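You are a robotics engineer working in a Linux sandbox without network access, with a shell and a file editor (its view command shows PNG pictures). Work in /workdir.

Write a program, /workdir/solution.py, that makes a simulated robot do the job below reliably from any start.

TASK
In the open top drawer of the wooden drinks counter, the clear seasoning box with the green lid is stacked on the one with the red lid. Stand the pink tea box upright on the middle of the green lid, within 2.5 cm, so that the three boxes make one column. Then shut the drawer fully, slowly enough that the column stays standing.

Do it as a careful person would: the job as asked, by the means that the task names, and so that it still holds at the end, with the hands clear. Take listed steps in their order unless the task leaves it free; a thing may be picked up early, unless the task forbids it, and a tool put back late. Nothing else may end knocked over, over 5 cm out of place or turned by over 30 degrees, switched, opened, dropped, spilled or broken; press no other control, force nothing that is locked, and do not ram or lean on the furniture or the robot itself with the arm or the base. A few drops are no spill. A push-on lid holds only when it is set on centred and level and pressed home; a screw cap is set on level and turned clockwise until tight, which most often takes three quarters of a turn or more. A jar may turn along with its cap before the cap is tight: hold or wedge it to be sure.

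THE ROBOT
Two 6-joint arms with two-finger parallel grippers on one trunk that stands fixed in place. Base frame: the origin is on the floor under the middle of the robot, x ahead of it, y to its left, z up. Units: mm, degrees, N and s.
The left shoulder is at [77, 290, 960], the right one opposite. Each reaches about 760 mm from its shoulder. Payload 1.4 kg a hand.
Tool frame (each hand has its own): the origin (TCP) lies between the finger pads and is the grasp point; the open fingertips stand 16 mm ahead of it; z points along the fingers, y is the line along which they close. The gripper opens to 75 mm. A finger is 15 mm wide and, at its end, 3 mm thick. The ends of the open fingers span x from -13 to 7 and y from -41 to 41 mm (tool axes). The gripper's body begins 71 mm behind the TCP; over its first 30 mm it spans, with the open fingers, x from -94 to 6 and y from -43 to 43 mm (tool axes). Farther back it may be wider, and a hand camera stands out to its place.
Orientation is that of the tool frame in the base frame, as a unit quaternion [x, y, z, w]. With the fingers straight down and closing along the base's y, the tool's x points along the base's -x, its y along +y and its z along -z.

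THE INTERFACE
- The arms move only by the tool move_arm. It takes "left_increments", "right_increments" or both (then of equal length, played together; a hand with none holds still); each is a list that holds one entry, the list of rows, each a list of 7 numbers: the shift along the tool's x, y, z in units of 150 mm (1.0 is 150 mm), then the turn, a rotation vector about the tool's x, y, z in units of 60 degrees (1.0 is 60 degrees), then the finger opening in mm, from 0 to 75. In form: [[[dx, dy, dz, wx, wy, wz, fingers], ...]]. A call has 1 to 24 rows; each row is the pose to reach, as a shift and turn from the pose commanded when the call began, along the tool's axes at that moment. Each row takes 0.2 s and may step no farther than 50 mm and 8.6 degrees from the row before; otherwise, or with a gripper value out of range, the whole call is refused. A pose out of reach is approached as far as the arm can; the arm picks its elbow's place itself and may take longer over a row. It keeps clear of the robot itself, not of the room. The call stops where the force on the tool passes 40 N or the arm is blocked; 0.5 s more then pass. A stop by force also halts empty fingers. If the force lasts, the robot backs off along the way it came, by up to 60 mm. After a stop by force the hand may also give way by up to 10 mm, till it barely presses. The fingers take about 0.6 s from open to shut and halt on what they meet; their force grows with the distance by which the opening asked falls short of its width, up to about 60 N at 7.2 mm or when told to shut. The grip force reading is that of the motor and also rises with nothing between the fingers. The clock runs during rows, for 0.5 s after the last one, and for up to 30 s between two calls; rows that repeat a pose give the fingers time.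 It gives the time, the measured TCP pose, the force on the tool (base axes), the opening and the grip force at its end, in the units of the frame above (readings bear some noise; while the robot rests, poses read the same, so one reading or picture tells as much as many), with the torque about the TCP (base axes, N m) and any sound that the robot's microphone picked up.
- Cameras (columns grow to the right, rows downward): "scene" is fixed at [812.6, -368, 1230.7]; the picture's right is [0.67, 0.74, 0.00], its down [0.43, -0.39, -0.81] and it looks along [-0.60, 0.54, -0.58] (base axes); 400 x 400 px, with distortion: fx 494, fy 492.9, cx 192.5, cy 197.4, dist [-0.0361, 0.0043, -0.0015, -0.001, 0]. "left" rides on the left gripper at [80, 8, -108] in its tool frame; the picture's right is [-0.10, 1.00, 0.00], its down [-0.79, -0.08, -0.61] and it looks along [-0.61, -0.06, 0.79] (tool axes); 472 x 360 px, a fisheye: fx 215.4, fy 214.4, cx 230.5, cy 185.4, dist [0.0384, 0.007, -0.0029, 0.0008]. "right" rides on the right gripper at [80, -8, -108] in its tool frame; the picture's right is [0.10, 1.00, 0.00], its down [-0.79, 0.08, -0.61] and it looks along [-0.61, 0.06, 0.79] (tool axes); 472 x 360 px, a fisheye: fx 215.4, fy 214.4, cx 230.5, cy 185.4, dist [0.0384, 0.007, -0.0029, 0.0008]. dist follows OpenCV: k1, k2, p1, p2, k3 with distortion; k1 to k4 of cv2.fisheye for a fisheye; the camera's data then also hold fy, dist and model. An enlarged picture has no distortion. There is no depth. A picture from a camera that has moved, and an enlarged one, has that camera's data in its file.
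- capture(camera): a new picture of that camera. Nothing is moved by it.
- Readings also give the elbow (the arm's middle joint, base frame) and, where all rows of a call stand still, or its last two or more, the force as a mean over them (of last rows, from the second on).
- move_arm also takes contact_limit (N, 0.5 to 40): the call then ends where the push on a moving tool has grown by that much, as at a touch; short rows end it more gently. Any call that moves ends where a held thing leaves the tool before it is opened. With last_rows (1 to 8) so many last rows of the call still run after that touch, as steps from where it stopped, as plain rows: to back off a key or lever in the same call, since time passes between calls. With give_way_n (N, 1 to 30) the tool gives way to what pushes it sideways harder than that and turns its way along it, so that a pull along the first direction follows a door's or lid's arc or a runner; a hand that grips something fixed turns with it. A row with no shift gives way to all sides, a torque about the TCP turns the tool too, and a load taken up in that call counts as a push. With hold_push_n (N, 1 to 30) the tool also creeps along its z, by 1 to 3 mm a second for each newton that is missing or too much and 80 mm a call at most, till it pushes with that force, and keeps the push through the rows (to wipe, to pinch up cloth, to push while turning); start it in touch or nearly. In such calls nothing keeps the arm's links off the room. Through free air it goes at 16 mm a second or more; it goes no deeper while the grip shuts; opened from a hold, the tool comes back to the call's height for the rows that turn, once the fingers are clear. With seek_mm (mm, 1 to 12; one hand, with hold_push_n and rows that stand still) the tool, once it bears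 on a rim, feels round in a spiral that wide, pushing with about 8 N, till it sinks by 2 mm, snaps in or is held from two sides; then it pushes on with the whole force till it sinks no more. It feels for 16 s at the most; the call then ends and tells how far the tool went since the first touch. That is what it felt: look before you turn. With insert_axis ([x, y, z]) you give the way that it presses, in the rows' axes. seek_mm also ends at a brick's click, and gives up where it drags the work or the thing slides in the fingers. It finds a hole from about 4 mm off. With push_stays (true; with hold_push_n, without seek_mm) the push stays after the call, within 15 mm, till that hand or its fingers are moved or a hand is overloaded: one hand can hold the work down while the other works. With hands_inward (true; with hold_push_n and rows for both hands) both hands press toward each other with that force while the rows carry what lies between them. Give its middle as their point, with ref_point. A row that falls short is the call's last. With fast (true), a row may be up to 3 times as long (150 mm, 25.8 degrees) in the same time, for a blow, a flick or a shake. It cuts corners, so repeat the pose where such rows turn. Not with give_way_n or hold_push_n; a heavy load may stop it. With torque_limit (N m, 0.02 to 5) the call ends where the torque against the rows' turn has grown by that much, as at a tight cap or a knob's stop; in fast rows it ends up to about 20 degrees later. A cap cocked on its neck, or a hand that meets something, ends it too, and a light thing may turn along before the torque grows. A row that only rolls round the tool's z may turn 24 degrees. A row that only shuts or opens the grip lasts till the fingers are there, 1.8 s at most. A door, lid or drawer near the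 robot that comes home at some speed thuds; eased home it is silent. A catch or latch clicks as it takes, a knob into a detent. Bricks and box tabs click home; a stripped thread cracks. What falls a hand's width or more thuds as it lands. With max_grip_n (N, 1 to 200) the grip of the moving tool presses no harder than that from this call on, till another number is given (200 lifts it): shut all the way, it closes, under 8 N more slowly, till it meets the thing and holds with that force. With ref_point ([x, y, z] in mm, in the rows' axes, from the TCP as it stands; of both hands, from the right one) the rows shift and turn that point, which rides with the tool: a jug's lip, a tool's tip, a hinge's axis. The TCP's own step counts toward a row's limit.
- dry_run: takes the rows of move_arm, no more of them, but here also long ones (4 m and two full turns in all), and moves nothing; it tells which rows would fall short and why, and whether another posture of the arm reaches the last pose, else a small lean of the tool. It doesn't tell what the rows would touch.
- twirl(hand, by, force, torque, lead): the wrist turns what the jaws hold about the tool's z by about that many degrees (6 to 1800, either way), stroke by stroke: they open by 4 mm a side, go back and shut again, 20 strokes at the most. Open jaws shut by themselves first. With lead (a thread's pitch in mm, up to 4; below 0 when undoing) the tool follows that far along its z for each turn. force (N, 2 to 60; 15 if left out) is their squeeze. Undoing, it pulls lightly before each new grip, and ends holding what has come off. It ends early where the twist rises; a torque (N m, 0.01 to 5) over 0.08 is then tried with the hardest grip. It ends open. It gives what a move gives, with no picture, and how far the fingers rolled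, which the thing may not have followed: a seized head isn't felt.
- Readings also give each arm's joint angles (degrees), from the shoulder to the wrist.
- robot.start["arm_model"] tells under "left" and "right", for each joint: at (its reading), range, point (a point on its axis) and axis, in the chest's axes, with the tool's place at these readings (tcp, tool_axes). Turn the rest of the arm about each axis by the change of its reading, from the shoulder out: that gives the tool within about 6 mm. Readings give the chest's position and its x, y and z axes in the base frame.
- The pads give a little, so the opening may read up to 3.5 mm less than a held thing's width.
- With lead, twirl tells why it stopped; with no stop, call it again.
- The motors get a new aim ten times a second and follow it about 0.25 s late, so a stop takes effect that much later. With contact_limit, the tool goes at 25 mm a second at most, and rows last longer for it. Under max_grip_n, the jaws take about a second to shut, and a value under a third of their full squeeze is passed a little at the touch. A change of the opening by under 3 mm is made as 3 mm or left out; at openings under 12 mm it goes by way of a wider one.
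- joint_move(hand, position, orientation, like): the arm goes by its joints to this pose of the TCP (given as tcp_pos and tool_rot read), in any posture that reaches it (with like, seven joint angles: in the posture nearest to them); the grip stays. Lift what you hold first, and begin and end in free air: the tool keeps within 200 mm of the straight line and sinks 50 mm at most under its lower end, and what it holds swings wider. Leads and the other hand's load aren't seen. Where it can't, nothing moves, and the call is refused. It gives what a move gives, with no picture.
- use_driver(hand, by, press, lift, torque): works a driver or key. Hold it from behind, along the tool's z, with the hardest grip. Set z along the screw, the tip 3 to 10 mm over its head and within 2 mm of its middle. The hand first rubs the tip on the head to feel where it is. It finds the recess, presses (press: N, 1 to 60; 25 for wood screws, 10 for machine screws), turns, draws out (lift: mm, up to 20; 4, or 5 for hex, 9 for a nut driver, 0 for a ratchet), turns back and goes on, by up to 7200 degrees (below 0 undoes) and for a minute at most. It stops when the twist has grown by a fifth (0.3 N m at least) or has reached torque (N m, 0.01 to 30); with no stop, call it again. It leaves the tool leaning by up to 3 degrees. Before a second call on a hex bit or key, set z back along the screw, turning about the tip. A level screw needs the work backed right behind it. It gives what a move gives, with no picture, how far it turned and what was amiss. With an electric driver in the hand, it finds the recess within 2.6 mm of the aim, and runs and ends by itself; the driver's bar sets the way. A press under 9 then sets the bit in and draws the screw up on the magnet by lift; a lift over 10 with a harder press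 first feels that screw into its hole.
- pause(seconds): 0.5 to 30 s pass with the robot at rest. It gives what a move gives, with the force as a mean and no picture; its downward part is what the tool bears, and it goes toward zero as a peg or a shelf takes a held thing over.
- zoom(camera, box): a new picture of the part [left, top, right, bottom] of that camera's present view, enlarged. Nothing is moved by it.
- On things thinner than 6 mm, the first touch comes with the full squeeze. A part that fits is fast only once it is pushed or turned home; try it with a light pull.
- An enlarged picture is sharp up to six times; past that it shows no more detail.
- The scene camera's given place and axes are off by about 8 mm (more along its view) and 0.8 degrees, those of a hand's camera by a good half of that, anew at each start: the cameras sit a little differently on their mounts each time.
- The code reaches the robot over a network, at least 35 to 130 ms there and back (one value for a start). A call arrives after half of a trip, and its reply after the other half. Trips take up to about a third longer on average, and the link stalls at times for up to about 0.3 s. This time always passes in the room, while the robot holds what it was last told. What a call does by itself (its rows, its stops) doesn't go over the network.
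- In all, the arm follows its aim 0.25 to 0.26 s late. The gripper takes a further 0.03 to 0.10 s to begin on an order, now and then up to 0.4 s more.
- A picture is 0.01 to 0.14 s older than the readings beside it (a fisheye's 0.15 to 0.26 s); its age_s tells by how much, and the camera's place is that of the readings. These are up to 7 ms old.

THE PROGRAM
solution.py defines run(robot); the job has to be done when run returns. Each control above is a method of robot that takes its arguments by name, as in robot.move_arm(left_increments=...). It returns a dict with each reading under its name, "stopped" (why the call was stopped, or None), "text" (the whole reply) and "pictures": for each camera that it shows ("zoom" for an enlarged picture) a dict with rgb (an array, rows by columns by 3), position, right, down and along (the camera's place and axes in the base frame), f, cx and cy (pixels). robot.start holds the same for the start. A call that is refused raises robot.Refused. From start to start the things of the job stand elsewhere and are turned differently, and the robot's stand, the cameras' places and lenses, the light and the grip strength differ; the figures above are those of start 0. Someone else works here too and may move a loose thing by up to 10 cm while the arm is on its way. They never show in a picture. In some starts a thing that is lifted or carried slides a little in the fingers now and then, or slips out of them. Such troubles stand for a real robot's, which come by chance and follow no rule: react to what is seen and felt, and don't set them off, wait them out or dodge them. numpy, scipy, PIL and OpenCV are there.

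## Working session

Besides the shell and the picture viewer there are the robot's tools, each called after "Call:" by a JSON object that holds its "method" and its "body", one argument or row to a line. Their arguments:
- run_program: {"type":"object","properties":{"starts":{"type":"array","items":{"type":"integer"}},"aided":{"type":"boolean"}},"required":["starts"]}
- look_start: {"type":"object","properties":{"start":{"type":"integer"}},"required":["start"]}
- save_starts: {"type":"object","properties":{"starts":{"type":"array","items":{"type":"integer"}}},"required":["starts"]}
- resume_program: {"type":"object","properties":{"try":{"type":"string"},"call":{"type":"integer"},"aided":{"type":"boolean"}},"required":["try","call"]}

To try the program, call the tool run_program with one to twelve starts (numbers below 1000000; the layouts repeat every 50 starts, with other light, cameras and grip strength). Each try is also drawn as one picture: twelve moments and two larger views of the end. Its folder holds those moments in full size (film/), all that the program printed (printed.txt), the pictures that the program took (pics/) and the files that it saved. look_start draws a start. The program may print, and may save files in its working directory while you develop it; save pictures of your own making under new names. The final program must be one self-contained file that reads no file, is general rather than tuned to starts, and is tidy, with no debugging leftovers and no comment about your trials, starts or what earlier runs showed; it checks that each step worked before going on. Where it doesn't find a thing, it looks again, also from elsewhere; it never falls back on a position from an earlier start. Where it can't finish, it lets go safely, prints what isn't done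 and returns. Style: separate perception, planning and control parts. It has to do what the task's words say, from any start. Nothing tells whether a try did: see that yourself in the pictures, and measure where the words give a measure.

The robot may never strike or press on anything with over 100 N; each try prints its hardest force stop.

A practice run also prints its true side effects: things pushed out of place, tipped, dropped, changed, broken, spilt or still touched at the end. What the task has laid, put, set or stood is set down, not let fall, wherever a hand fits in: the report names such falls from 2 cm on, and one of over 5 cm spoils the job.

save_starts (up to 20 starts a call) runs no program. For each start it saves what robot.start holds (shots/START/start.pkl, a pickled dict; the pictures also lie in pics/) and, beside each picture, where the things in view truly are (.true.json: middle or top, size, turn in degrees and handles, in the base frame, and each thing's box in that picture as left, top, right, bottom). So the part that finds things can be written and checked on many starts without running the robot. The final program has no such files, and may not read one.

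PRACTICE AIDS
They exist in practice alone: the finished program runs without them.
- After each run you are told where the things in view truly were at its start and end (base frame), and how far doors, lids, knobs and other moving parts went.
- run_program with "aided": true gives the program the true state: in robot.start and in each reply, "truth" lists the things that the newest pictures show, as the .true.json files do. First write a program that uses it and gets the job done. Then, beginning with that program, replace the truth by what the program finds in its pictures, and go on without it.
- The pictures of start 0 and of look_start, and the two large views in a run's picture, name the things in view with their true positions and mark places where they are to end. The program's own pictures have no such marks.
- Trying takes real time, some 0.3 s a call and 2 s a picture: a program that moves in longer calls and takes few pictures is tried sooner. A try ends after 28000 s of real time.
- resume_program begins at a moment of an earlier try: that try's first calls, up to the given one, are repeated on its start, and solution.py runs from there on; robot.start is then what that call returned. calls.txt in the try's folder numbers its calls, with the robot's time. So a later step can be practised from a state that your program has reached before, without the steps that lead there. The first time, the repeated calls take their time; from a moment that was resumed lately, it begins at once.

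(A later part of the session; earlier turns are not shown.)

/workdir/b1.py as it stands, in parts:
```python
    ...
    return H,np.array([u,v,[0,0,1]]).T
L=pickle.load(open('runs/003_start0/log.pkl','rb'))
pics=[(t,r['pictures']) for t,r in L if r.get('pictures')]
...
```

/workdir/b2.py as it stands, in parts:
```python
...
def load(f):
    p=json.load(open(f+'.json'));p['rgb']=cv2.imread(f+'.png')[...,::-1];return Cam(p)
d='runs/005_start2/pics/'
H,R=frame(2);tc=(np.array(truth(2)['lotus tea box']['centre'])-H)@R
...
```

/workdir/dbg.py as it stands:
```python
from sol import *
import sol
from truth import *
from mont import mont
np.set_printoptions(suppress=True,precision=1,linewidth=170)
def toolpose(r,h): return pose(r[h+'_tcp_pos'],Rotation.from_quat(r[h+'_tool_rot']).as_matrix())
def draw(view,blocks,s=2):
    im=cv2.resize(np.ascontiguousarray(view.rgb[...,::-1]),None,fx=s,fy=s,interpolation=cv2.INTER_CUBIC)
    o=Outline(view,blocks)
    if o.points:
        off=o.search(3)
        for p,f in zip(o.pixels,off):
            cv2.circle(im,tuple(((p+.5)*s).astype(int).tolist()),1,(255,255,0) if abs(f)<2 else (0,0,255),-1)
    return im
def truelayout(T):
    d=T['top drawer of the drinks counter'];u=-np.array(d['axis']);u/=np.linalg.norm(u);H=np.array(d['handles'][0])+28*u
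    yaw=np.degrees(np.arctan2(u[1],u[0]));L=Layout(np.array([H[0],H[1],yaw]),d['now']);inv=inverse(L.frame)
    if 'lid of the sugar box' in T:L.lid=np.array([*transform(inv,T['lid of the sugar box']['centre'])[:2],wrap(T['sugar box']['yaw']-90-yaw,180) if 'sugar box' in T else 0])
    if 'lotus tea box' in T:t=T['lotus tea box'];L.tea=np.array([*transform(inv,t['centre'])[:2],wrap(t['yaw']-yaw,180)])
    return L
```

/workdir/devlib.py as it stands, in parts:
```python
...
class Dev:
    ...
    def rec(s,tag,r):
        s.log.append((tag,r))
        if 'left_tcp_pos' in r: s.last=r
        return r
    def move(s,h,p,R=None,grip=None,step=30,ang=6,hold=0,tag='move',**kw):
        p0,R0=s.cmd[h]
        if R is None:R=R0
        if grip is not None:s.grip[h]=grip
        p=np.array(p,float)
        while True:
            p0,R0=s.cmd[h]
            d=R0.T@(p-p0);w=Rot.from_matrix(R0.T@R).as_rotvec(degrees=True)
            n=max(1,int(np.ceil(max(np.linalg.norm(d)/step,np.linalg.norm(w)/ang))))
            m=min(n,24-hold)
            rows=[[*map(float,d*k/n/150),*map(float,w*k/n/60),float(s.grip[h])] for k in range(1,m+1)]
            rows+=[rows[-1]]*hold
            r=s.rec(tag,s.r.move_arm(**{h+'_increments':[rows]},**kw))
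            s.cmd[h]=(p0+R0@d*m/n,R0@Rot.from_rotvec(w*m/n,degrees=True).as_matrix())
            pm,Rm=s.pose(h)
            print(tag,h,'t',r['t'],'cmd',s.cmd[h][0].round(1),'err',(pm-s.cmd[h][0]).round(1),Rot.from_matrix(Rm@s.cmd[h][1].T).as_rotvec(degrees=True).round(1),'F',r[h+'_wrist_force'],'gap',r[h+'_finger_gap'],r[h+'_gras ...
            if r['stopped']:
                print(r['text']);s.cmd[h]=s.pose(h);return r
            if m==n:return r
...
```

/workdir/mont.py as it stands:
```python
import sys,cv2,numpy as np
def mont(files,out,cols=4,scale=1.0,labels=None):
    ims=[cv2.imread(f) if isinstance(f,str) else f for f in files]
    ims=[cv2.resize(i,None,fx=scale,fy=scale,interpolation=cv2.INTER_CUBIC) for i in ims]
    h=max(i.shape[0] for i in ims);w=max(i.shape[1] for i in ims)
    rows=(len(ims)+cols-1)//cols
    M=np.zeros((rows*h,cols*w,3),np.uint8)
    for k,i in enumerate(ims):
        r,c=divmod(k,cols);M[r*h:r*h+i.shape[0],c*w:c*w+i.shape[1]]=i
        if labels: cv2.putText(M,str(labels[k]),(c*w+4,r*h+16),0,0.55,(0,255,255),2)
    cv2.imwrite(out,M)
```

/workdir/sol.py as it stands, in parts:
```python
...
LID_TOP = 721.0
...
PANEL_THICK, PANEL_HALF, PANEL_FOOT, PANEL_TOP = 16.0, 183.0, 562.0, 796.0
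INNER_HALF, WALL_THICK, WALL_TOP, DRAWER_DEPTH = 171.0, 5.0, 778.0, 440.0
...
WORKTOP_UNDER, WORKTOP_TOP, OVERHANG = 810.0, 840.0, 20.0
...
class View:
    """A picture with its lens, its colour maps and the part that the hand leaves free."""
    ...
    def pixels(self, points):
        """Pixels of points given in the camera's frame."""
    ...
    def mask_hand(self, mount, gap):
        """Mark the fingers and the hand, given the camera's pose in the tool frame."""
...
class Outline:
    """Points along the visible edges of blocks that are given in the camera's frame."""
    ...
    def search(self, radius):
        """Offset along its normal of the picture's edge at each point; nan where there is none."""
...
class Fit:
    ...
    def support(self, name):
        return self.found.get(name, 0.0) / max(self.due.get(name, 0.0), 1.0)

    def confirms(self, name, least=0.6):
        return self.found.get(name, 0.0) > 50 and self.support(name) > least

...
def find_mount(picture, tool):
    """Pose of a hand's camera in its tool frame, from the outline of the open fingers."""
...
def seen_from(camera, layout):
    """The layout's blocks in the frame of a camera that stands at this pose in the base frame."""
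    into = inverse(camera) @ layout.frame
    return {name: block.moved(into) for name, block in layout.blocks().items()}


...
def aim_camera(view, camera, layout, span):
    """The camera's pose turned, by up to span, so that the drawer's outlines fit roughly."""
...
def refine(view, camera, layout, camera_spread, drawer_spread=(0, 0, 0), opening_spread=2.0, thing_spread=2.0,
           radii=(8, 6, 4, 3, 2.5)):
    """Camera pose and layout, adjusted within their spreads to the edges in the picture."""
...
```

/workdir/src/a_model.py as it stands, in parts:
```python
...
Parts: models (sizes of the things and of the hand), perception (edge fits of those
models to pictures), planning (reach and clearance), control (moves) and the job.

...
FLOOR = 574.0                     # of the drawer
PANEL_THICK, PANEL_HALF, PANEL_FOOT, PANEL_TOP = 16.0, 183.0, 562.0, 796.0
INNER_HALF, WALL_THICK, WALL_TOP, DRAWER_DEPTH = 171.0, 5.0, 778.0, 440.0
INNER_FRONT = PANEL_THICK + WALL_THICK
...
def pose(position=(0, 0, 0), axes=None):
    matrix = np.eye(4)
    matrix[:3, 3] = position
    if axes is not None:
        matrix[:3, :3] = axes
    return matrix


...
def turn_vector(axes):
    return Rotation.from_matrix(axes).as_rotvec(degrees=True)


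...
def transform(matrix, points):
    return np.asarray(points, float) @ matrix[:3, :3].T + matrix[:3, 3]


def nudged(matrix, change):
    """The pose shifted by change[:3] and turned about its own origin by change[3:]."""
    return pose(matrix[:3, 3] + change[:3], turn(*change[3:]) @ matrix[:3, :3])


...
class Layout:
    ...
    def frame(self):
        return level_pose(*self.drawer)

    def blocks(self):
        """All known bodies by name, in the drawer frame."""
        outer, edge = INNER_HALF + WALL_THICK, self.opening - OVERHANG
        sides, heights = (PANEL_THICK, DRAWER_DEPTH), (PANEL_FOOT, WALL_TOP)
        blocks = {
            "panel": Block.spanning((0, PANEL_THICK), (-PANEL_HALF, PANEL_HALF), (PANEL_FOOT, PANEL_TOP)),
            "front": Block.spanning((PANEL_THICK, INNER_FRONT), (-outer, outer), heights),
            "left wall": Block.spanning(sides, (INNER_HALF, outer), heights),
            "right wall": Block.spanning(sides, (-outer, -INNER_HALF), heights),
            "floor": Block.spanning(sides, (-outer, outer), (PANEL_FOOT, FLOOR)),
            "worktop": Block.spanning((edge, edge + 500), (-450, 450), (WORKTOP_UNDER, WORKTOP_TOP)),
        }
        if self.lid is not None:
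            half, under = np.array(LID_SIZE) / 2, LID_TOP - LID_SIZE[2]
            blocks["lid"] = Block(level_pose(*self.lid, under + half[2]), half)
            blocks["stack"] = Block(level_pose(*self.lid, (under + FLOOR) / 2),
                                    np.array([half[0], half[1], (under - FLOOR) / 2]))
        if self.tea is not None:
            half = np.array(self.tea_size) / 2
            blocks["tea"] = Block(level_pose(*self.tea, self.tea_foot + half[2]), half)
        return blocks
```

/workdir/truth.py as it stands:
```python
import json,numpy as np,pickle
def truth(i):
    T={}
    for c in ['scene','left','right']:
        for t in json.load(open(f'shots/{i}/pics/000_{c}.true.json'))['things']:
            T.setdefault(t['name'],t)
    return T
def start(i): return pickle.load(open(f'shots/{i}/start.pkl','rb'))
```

View /workdir/v/a.png

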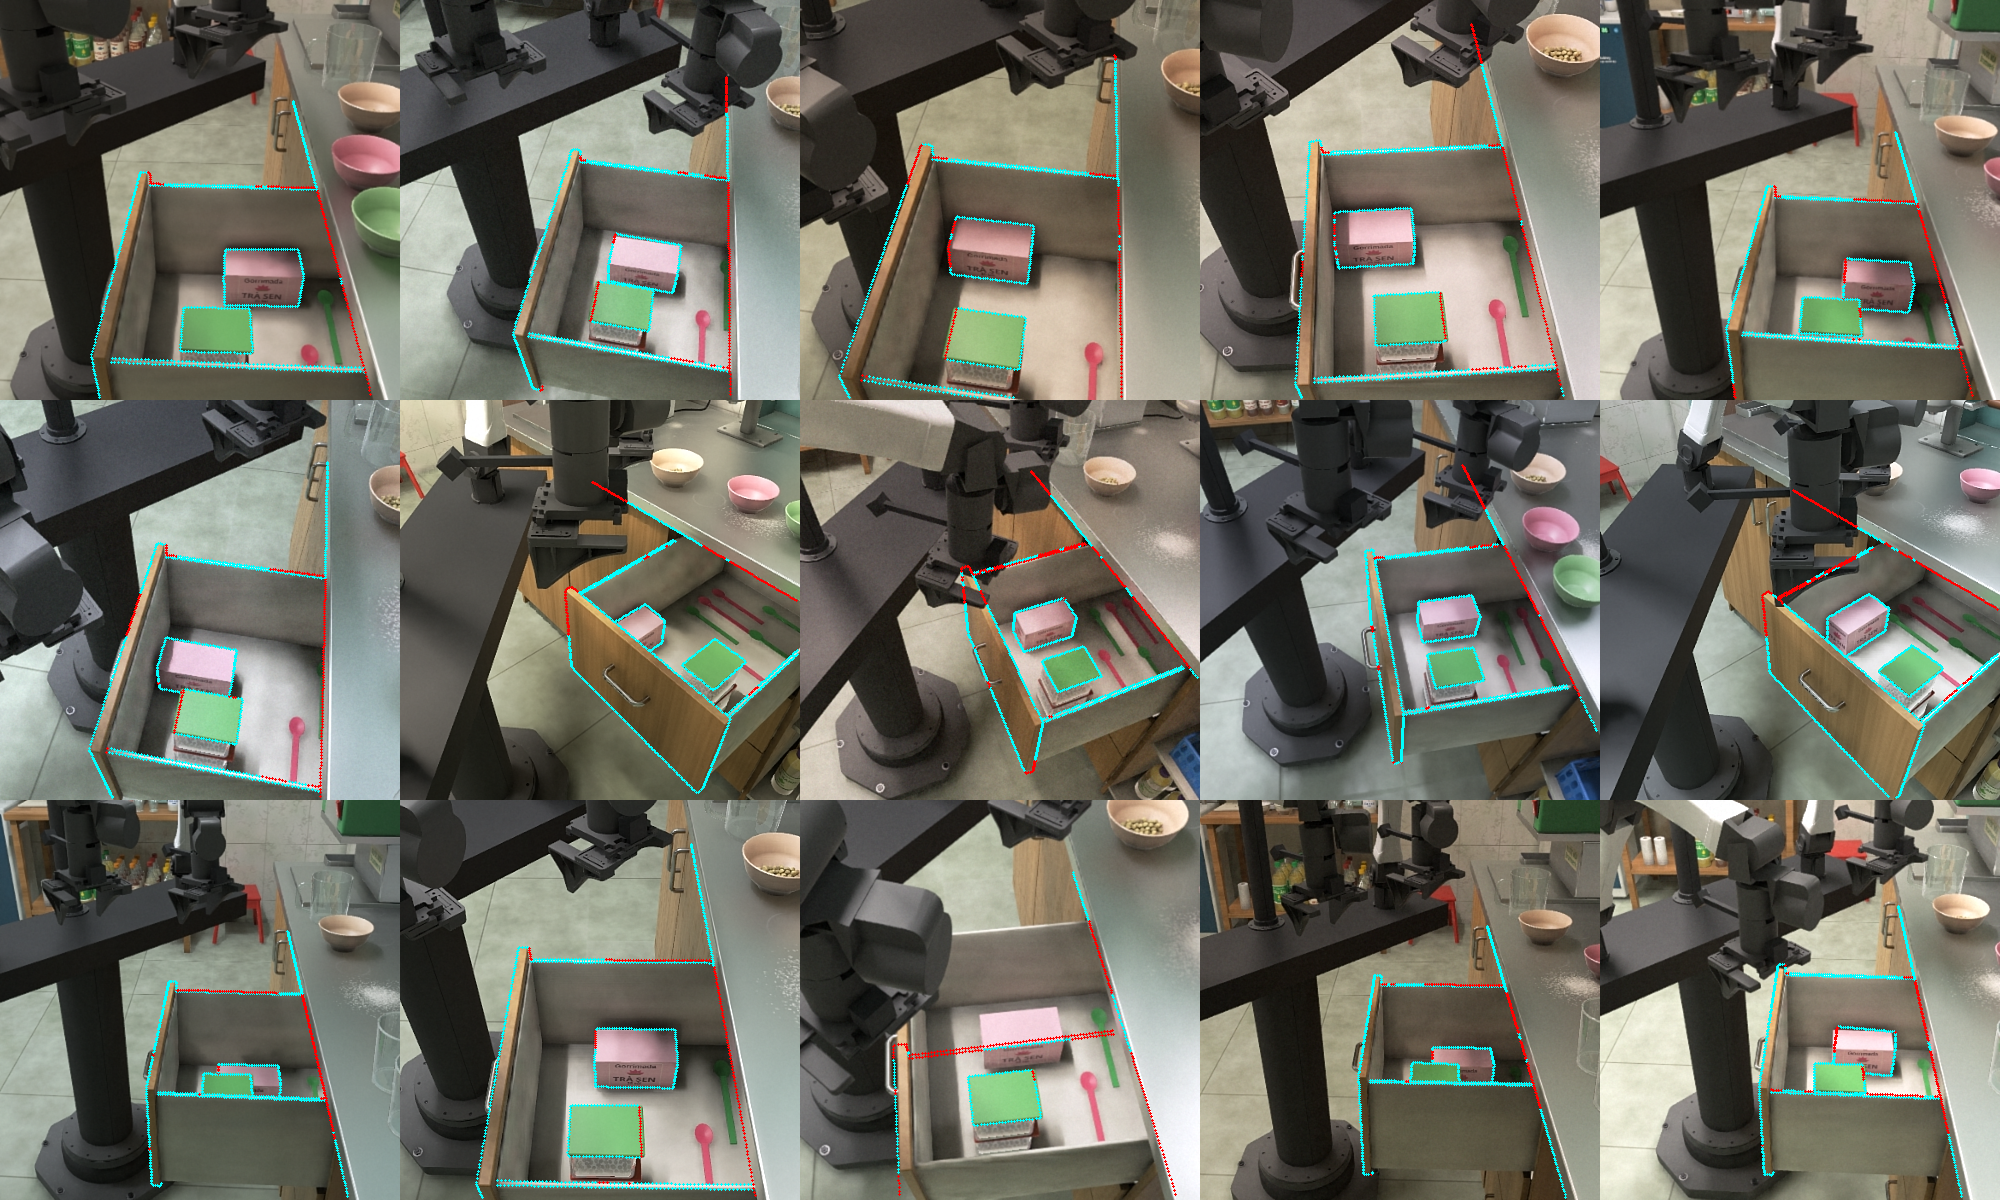

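```bash
cd /workdir; cat > cal.py <<'E'
from dbg import *
import pickle,glob
items=[]
def add(pic,T,tool=None,mount=None,gap=75):
    v=View(pic);cam=v.pose
    if tool is not None:
        if mount is None:mount=find_mount(pic,tool)
        v.mask_hand(mount,gap);cam=tool@mount
    L=truelayout(T);cam=aim_camera(v,cam,L,2 if tool is None else 7)
    items.append([v,cam,L,cam.copy(),(8,.8) if tool is None else (15,3),tool]);return mount
for i in range(30):
    S=start(i);T=truth(i);add(S['pictures']['scene'],T)
    for h in('left','right'):add(S['pictures'][h],T,toolpose(S,h))
for run,i in[('003_start0',0),('005_start2',2)]:
    Lg=pickle.load(open(f'runs/{run}/log.pkl','rb'));S=Lg[0][1];M={h:find_mount(S['pictures'][h],toolpose(S,h)) for h in('left','right')}
    for t,r in Lg:
        if 'left_tcp_pos' in r:last=r
        if t in('cap_left','cap_right'):h=t[4:];add(r['pictures'][h],truth(i),toolpose(last,h),M[h],last[h+'_finger_gap'])
P=dict(l0=90,l1=69,l2=6,LID_TOP=721,PANEL_THICK=16,PANEL_HALF=183,PANEL_FOOT=562,PANEL_TOP=796,INNER_HALF=171,WALL_THICK=5,WALL_TOP=778,WORKTOP_UNDER=810,OVERHANG=20,du=0,lu=0,t0=130,t1=65,t2=75)
keys=list(P);p=np.array(list(P.values()),float)
def setp(p,L):
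    d=dict(zip(keys,p))
    for k in keys:
        if k.isupper():setattr(sol,k,d[k])
    sol.LID_SIZE=(d['l0'],d['l1'],d['l2']);sol.INNER_FRONT=d['PANEL_THICK']+d['WALL_THICK']
    dr=L.drawer.copy();dr[:2]+=L.frame[:2,0]*d['du']
    return replace(L,drawer=dr,lid=L.lid+[d['lu']-d['du'],0,0],tea=L.tea-[d['du'],0,0],tea_size=(d['t0'],d['t1'],d['t2']))
n=len(p)
for it,rad in enumerate([5,4,3,3,2.5]):
    A=np.diag([.01]*(n-3)+[30]*3);B=np.zeros(n);B[-3:]=30*(np.array([130,65,75])-p[-3:]);used=0;sup=[]
    for I in items:
        v,cam,L,c0,sp,tool=I;Lp=setp(p,L)
        cam,_,f=refine(v,cam,Lp,(10,2),(0,0,0),0,0,(8,6,4,3) if it==0 else (4,3));I[1]=cam
        if not(f.confirms('lid',.5) and f.confirms('tea',.5)):continue
        used+=1;b=seen_from(cam,Lp);o=Outline(v,b);off=o.search(rad);ok=np.isfinite(off);sup.append([f.support(k) for k in('lid','tea','panel','left wall','right wall','worktop')])
        g=lambda bb:((v.pixels(o.placed(bb))-o.pixels)*o.normals).sum(1)
        def placed(bb):
            out=[]
            for k,loc in o.points.items():out.append(transform(bb[k].pose,loc/b[k].half*bb[k].half))
            return ((v.pixels(np.vstack(out))-o.pixels)*o.normals).sum(1)
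        Jp=np.array([placed(seen_from(cam,setp(p+.01*np.eye(n)[k],L)))/.01 for k in range(n)]).T[ok];setp(p,L)
        Jc=np.array([placed(seen_from(nudged(cam,.01*np.eye(6)[k]),Lp))/.01 for k in range(6)]).T[ok]
        r=off[ok];w=np.sqrt(o.weights[ok]/(1+(r/(rad/2))**2)**2);Jp*=w[:,None];Jc*=w[:,None];r=r*w
        Hc=np.linalg.inv(Jc.T@Jc+np.diag(np.repeat(sp,3)**-2.))
        A+=Jp.T@Jp-Jp.T@Jc@Hc@Jc.T@Jp;B+=Jp.T@r-Jp.T@Jc@Hc@Jc.T@r
    p+=np.linalg.solve(A,B);print(used,len(items),np.mean(sup,0)*100,{k:float(round(x,1)) for k,x in zip(keys,p)})
E=np.array([np.r_[(I[1][:3,3]-I[0].pose[:3,3]),turn_vector(I[1][:3,:3]@I[0].pose[:3,:3].T)] for I in items])
for k in range(3):print(np.median(E[k:90:3],0),E[k:90:3].std(0))
print(E[90:])
mont([draw(I[0],seen_from(I[1],setp(p,I[2])),1.3) for I in items[1:3]+items[4:6]+items[91:92]+items[99:103]],'v/a.png',3)
E
time python3 cal.py
```

```text
88 111 [96.1 88.5 77.6 85.6 73.5 53.6] {'l0': 92.5, 'l1': 70.2, 'l2': 2.9, 'LID_TOP': 715.2, 'PANEL_THICK': 14.4, 'PANEL_HALF': 181.6, 'PANEL_FOOT': 562.4, 'PANEL_TOP': 791.3, 'INNER_HALF': 169.7, 'WALL_THICK': 5.6, 'WALL_TOP': 773.8, 'WORKTOP_UNDER': 807.7, 'OVERHANG': 19.9, 'du': -0.6, 'lu': 0.9, 't0': 130.0, 't1': 65.3, 't2': 75.0}
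93 111 [99.6 96.7 80.1 87.8 73.7 54. ] {'l0': 93.0, 'l1': 70.5, 'l2': 2.2, 'LID_TOP': 714.0, 'PANEL_THICK': 13.8, 'PANEL_HALF': 181.2, 'PANEL_FOOT': 562.4, 'PANEL_TOP': 790.1, 'INNER_HALF': 169.4, 'WALL_THICK': 5.7, 'WALL_TOP': 772.8, 'WORKTOP_UNDER': 807.2, 'OVERHANG': 20.2, 'du': -0.7, 'lu': 1.0, 't0': 130.0, 't1': 65.3, 't2': 75.0}
93 111 [99.7 97.  80.5 87.6 73.5 54. ] {'l0': 93.1, 'l1': 70.6, 'l2': 2.0, 'LID_TOP': 713.6, 'PANEL_THICK': 13.6, 'PANEL_HALF': 181.1, 'PANEL_FOOT': 562.4, 'PANEL_TOP': 789.8, 'INNER_HALF': 169.4, 'WALL_THICK': 5.7, 'WALL_TOP': 772.6, 'WORKTOP_UNDER': 807.1, 'OVERHANG': 20.4, 'du': -0.7, 'lu': 1.1, 't0': 130.0, 't1': 65.3, 't2': 75.0}
93 111 [99.8 96.8 80.6 87.6 73.4 54.1] {'l0': 93.1, 'l1': 70.6, 'l2': 2.0, 'LID_TOP': 713.4, 'PANEL_THICK': 13.5, 'PANEL_HALF': 181.1, 'PANEL_FOOT': 562.4, 'PANEL_TOP': 789.7, 'INNER_HALF': 169.3, 'WALL_THICK': 5.7, 'WALL_TOP': 772.4, 'WORKTOP_UNDER': 807.1, 'OVERHANG': 20.4, 'du': -0.6, 'lu': 1.1, 't0': 130.0, 't1': 65.2, 't2': 75.0}
93 111 [99.8 96.7 80.6 87.6 73.5 54.1] {'l0': 93.1, 'l1': 70.6, 'l2': 1.9, 'LID_TOP': 713.4, 'PANEL_THICK': 13.4, 'PANEL_HALF': 181.1, 'PANEL_FOOT': 562.5, 'PANEL_TOP': 789.6, 'INNER_HALF': 169.3, 'WALL_THICK': 5.7, 'WALL_TOP': 772.4, 'WORKTOP_UNDER': 807.1, 'OVERHANG': 20.5, 'du': -0.6, 'lu': 1.1, 't0': 130.0, 't1': 65.2, 't2': 75.0}
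[ 2.7  3.9 -4.3 -0.2  0.4  0. ] [6.3 6.1 8.9 0.4 0.5 0.5]
[ 1.6  0.  -7.1  0.2 -0.6 -0.2] [6.2 4.6 6.3 2.1 1.9 2. ]
[ 2.4  0.5 -3.  -0.5 -0.4  0.9] [6.1 4.6 5.  1.8 1.8 2.3]
[[-9.   1.6 -1.2 -0.9 -2.4 -1.2]
 [-7.6  2.1 -1.2 -0.9 -2.5 -0.7]
 [-9.2 -2.1 -0.6 -0.  -2.8 -0.9]
 [-5.4  2.2  0.4 -0.8 -2.6 -0.9]
 [-8.4  1.9  3.3 -1.  -2.  -0.8]
 [-7.2  1.5 -3.4 -0.5 -3.1 -1.1]
 [ 0.1 -1.   2.7 -0.1 -1.9 -0.8]
 [-1.4 -0.6  7.2 -0.9 -0.8 -0.8]
 [ 8.9  6.2  4.6 -0.3 -1.1 -1.9]
 [-0.5  4.2 -2.1 -2.  -0.3 -2.9]
 [ 0.7  7.6 -2.9 -2.3 -0.3 -3.1]
 [-0.2  5.9 -2.3 -1.6  0.6 -2.9]
 [-0.7  5.4 -3.2 -1.9 -0.1 -3.1]
 [-0.3  6.1 -2.8 -1.9  0.2 -3.4]
 [ 0.1  6.6 -2.9 -1.9  0.2 -3.3]
 [ 1.   6.9 -3.5 -1.6  0.  -2.9]
 [ 0.7  6.7 -3.9 -1.7  0.1 -3. ]
 [-0.2  5.8 -3.8 -2.1 -0.1 -3.1]
 [ 6.7  3.4 -5.8 -0.8  1.1  0. ]
 [ 7.6  1.1 -5.7 -1.1  1.2  0.2]
 [ 8.4  0.7 -6.8 -1.1  1.4 -0. ]]
real	0m32.025s
user	0m38.922s
sys	0m1.586s
```

View /workdir/v/a.png

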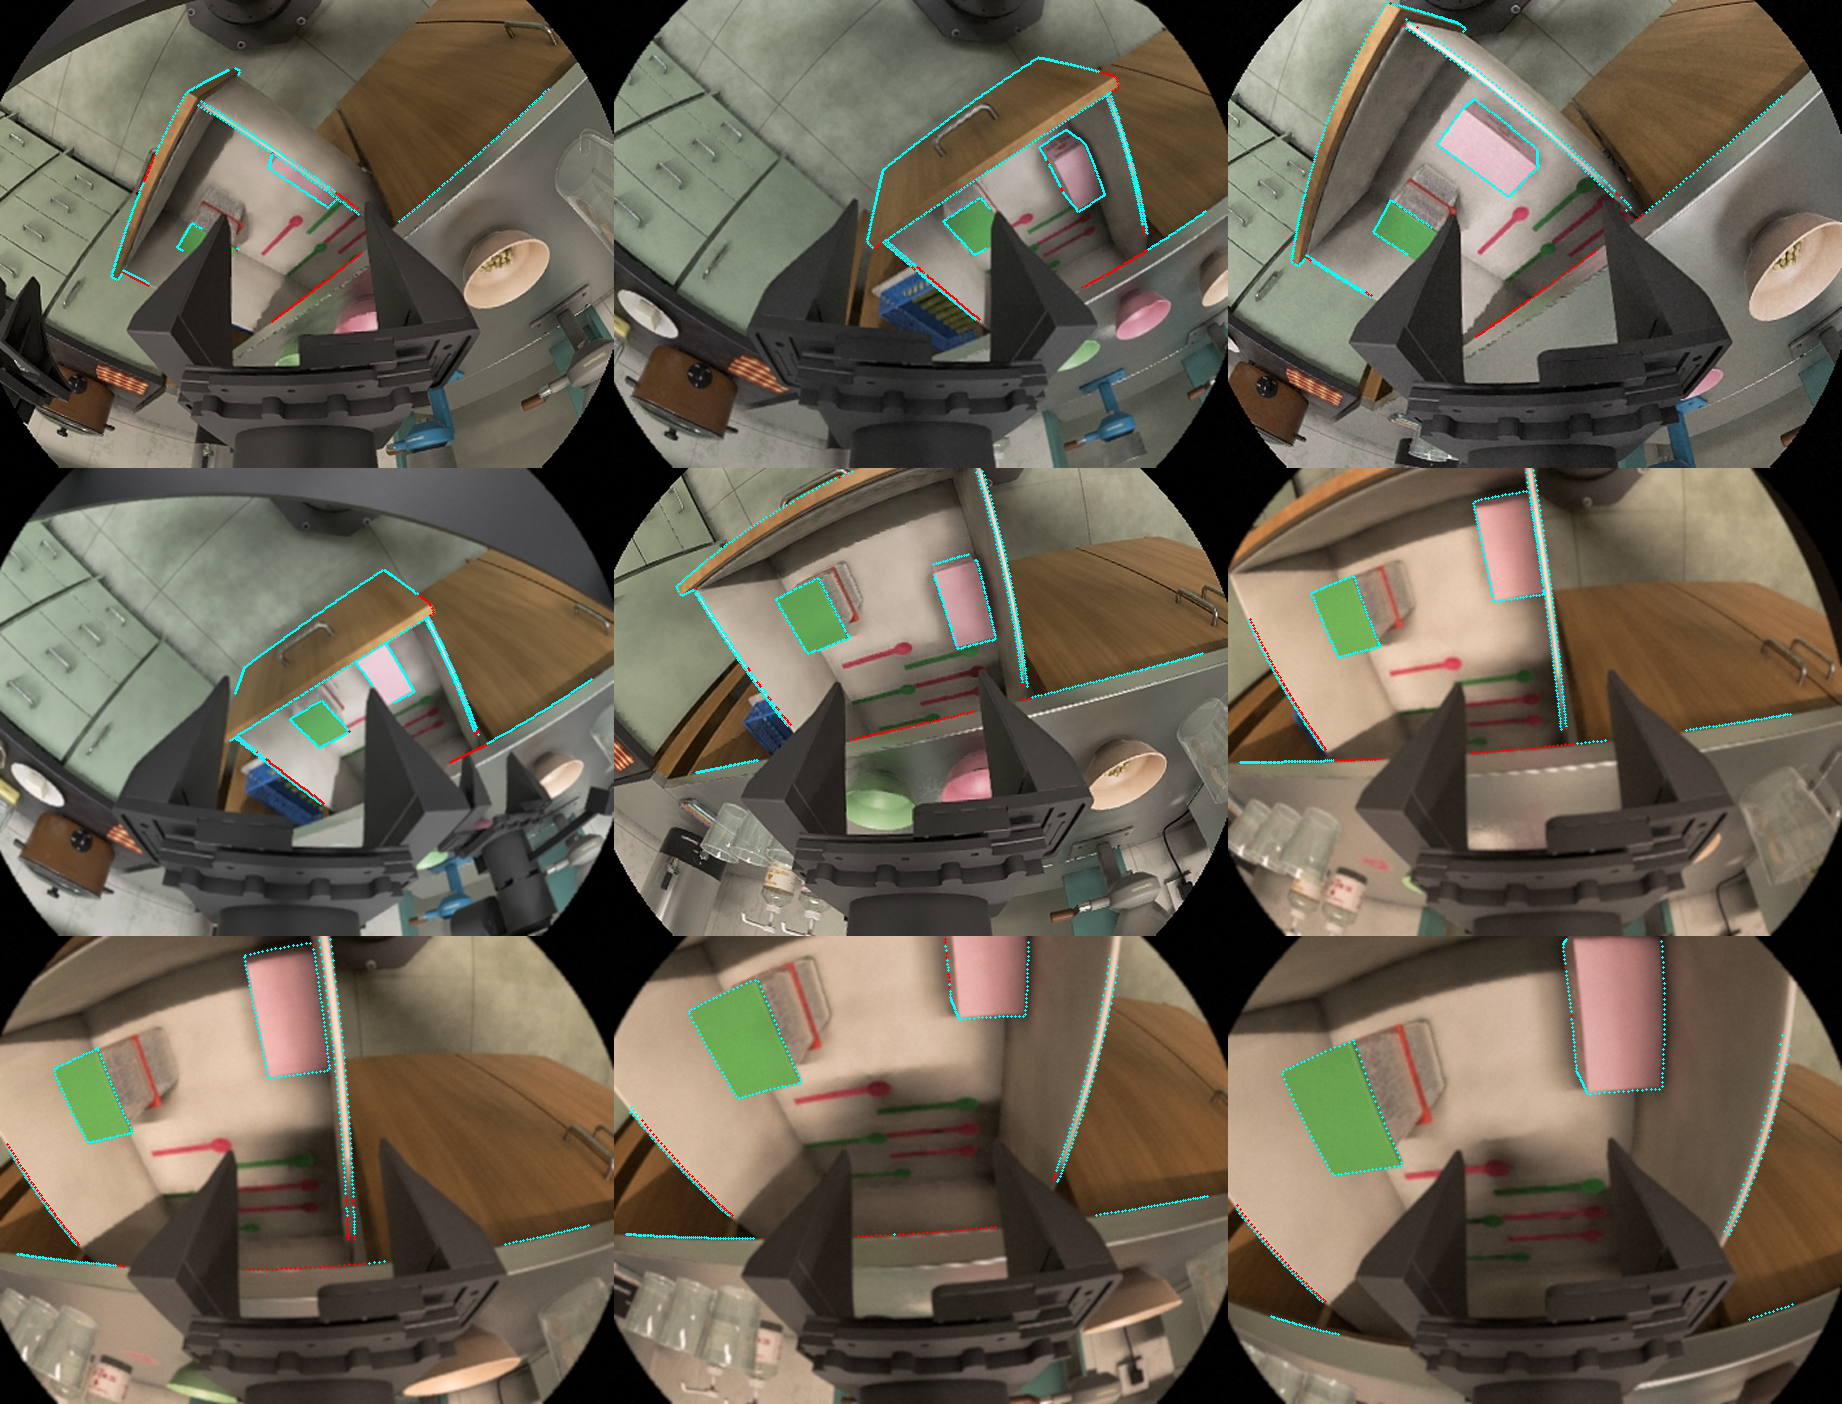

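```bash
cd /workdir && ls -la . src runs && cat src/a_model.py
```

```text
.:
total 124
drwxr-xr-x  8 agent agent  4096 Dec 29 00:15 .
drwxr-xr-x 22 root  root   4096 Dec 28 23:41 ..
-rw-r--r--  1 agent agent  3121 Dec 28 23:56 b1.py
-rw-r--r--  1 agent agent  4133 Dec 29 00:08 b2.py
-rw-r--r--  1 agent agent  3239 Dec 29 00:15 cal.py
-rw-r--r--  1 agent agent  1480 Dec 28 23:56 cam.py
-rw-r--r--  1 agent agent  1149 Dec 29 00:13 dbg.py
-rw-r--r--  1 agent agent  3381 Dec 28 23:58 devlib.py
-rw-r--r--  1 agent agent  1154 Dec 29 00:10 f1.py
-rw-r--r--  1 agent agent  1046 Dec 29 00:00 hm.py
-rw-r--r--  1 agent agent   858 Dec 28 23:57 kin.py
-rw-r--r--  1 agent agent   585 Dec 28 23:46 mont.py
drwxr-xr-x  2 agent agent  4096 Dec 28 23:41 pics
drwxr-xr-x  5 agent agent  4096 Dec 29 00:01 runs
drwxr-xr-x 32 agent agent  4096 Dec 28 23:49 shots
-rw-r--r--  1 agent agent 26404 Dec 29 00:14 sol.py
-rw-r--r--  1 agent agent  4677 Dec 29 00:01 solution.py
drwxr-xr-x  2 agent agent  4096 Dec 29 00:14 src
drwxr-xr-x  3 agent agent  4096 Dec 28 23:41 start0
-rw-r--r--  1 agent agent  2023 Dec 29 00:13 t1.py
-rw-r--r--  1 agent agent   608 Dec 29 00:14 t2.py
-rw-r--r--  1 agent agent   293 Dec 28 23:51 truth.py
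drwxr-xr-x  2 agent agent  4096 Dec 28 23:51 v

runs:
total 20
drwxr-xr-x 5 agent agent 4096 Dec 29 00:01 .
drwxr-xr-x 8 agent agent 4096 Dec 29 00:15 ..
drwxr-xr-x 4 agent agent 4096 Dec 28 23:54 003_start0
drwxr-xr-x 4 agent agent 4096 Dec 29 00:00 004_start25
drwxr-xr-x 4 agent agent 4096 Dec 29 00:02 005_start2

src:
total 40
drwxr-xr-x 2 agent agent  4096 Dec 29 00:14 .
drwxr-xr-x 8 agent agent  4096 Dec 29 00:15 ..
-rw-r--r-- 1 agent agent  5729 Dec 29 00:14 a_model.py
-rw-r--r-- 1 agent agent 12977 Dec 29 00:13 b_perception.py
-rw-r--r-- 1 agent agent  7698 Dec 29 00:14 c_find.py
"""Stand the pink tea box on the green-lidded seasoning box, then ease the drawer shut.

Parts: models (sizes of the things and of the hand), perception (edge fits of those
models to pictures), planning (reach and clearance), control (moves) and the job.

Lengths are in mm, angles in degrees, poses are 4 x 4 matrices. The drawer frame has its
origin on the floor under the middle of the open drawer's front face, u (x) the way that
the drawer shuts, v (y) to its left and z up.
"""
import itertools
from dataclasses import dataclass, field, replace

import cv2
import numpy as np
from scipy.spatial.transform import Rotation


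class Trouble(Exception):
    """A step of the job could not be done."""


# ======================================================================================
# Models
# ======================================================================================

TEA_SIZE = (130.0, 65.0, 75.0)
LID_SIZE = (90.0, 69.0, 6.0)
LID_TOP = 721.0
FLOOR = 574.0                     # of the drawer
PANEL_THICK, PANEL_HALF, PANEL_FOOT, PANEL_TOP = 16.0, 183.0, 562.0, 796.0
INNER_HALF, WALL_THICK, WALL_TOP, DRAWER_DEPTH = 171.0, 5.0, 778.0, 440.0
INNER_FRONT = PANEL_THICK + WALL_THICK
WORKTOP_UNDER, WORKTOP_TOP, OVERHANG = 810.0, 840.0, 20.0

OPEN = 75.0
TIP = 16.0                        # fingertips ahead of the TCP
# Outline of the open finger on the tool's +y side, as the hand's camera sees it.
FINGER_OUTER = ((6, 41.3, 12), (6, 43.4, 0), (6, 45.9, -12), (6, 53.5, -30), (6, 60.6, -47), (6, 62.5, -58))
FINGER_INNER = ((4, 37.8, 15), (-6.5, 37.5, 12), (-23.4, 38, -7), (-50, 40.7, -30))


def pose(position=(0, 0, 0), axes=None):
    matrix = np.eye(4)
    matrix[:3, 3] = position
    if axes is not None:
        matrix[:3, :3] = axes
    return matrix


def turn(*vector):
    """Rotation matrix of a rotation vector."""
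    return cv2.Rodrigues(np.radians(np.array(vector, float)))[0]


def turn_vector(axes):
    return Rotation.from_matrix(axes).as_rotvec(degrees=True)


def level_pose(x, y, yaw, z=0.0):
    return pose((x, y, z), turn(0, 0, yaw))


def inverse(matrix):
    return pose(-matrix[:3, 3] @ matrix[:3, :3], matrix[:3, :3].T)


def transform(matrix, points):
    return np.asarray(points, float) @ matrix[:3, :3].T + matrix[:3, 3]


def nudged(matrix, change):
    """The pose shifted by change[:3] and turned about its own origin by change[3:]."""
    return pose(matrix[:3, 3] + change[:3], turn(*change[3:]) @ matrix[:3, :3])


def wrap(angle, period=360.0):
    return (angle + period / 2) % period - period / 2


@dataclass
class Block:
    """A cuboid: the pose of its middle and its half sizes."""
    pose: np.ndarray
    half: np.ndarray

    @staticmethod
    def spanning(xs, ys, zs):
        ends = np.array([xs, ys, zs], float)
        return Block(pose(ends.mean(1)), np.abs(ends[:, 1] - ends[:, 0]) / 2)

    def moved(self, matrix):
        return Block(matrix @ self.pose, self.half)

    def corners(self):
        return transform(self.pose, np.array(list(itertools.product((-1, 1), repeat=3))) * self.half)

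    def distance(self, points):
        """Signed distance of points from the surface."""
        beyond = np.abs((points - self.pose[:3, 3]) @ self.pose[:3, :3]) - self.half
        return np.linalg.norm(np.maximum(beyond, 0), axis=-1) + np.minimum(beyond.max(-1), 0)

    def entry(self, rays):
        """Multiple of each ray from the origin at which it enters the block, or inf."""
        eye = -self.pose[:3, 3] @ self.pose[:3, :3]
        slope = 1 / (rays @ self.pose[:3, :3] + 1e-12)
        low, high = (-self.half - eye) * slope, (self.half - eye) * slope
        enter, leave = np.minimum(low, high).max(-1), np.maximum(low, high).min(-1)
        return np.where((enter < leave) & (enter > 0), enter, np.inf)


@dataclass
class Layout:
    """What is known of the drawer and of the things in it."""
    drawer: np.ndarray                # x, y, yaw of the drawer frame in the base frame
    opening: float                    # how far the drawer stands out
    lid: np.ndarray = None            # u, v, yaw of the green lid
    tea: np.ndarray = None            # u, v, yaw of the tea box, if it rests somewhere
    tea_size: tuple = TEA_SIZE        # its length, width and height as it lies
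    tea_foot: float = FLOOR

    @property
    def frame(self):
        return level_pose(*self.drawer)

    def blocks(self):
        """All known bodies by name, in the drawer frame."""
        outer, edge = INNER_HALF + WALL_THICK, self.opening - OVERHANG
        sides, heights = (PANEL_THICK, DRAWER_DEPTH), (PANEL_FOOT, WALL_TOP)
        blocks = {
            "panel": Block.spanning((0, PANEL_THICK), (-PANEL_HALF, PANEL_HALF), (PANEL_FOOT, PANEL_TOP)),
            "front": Block.spanning((PANEL_THICK, INNER_FRONT), (-outer, outer), heights),
            "left wall": Block.spanning(sides, (INNER_HALF, outer), heights),
            "right wall": Block.spanning(sides, (-outer, -INNER_HALF), heights),
            "floor": Block.spanning(sides, (-outer, outer), (PANEL_FOOT, FLOOR)),
            "worktop": Block.spanning((edge, edge + 500), (-450, 450), (WORKTOP_UNDER, WORKTOP_TOP)),
        }
        if self.lid is not None:
            half, under = np.array(LID_SIZE) / 2, LID_TOP - LID_SIZE[2]
            blocks["lid"] = Block(level_pose(*self.lid, under + half[2]), half)
            blocks["stack"] = Block(level_pose(*self.lid, (under + FLOOR) / 2),
                                    np.array([half[0], half[1], (under - FLOOR) / 2]))
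        if self.tea is not None:
            half = np.array(self.tea_size) / 2
            blocks["tea"] = Block(level_pose(*self.tea, self.tea_foot + half[2]), half)
        return blocks
```

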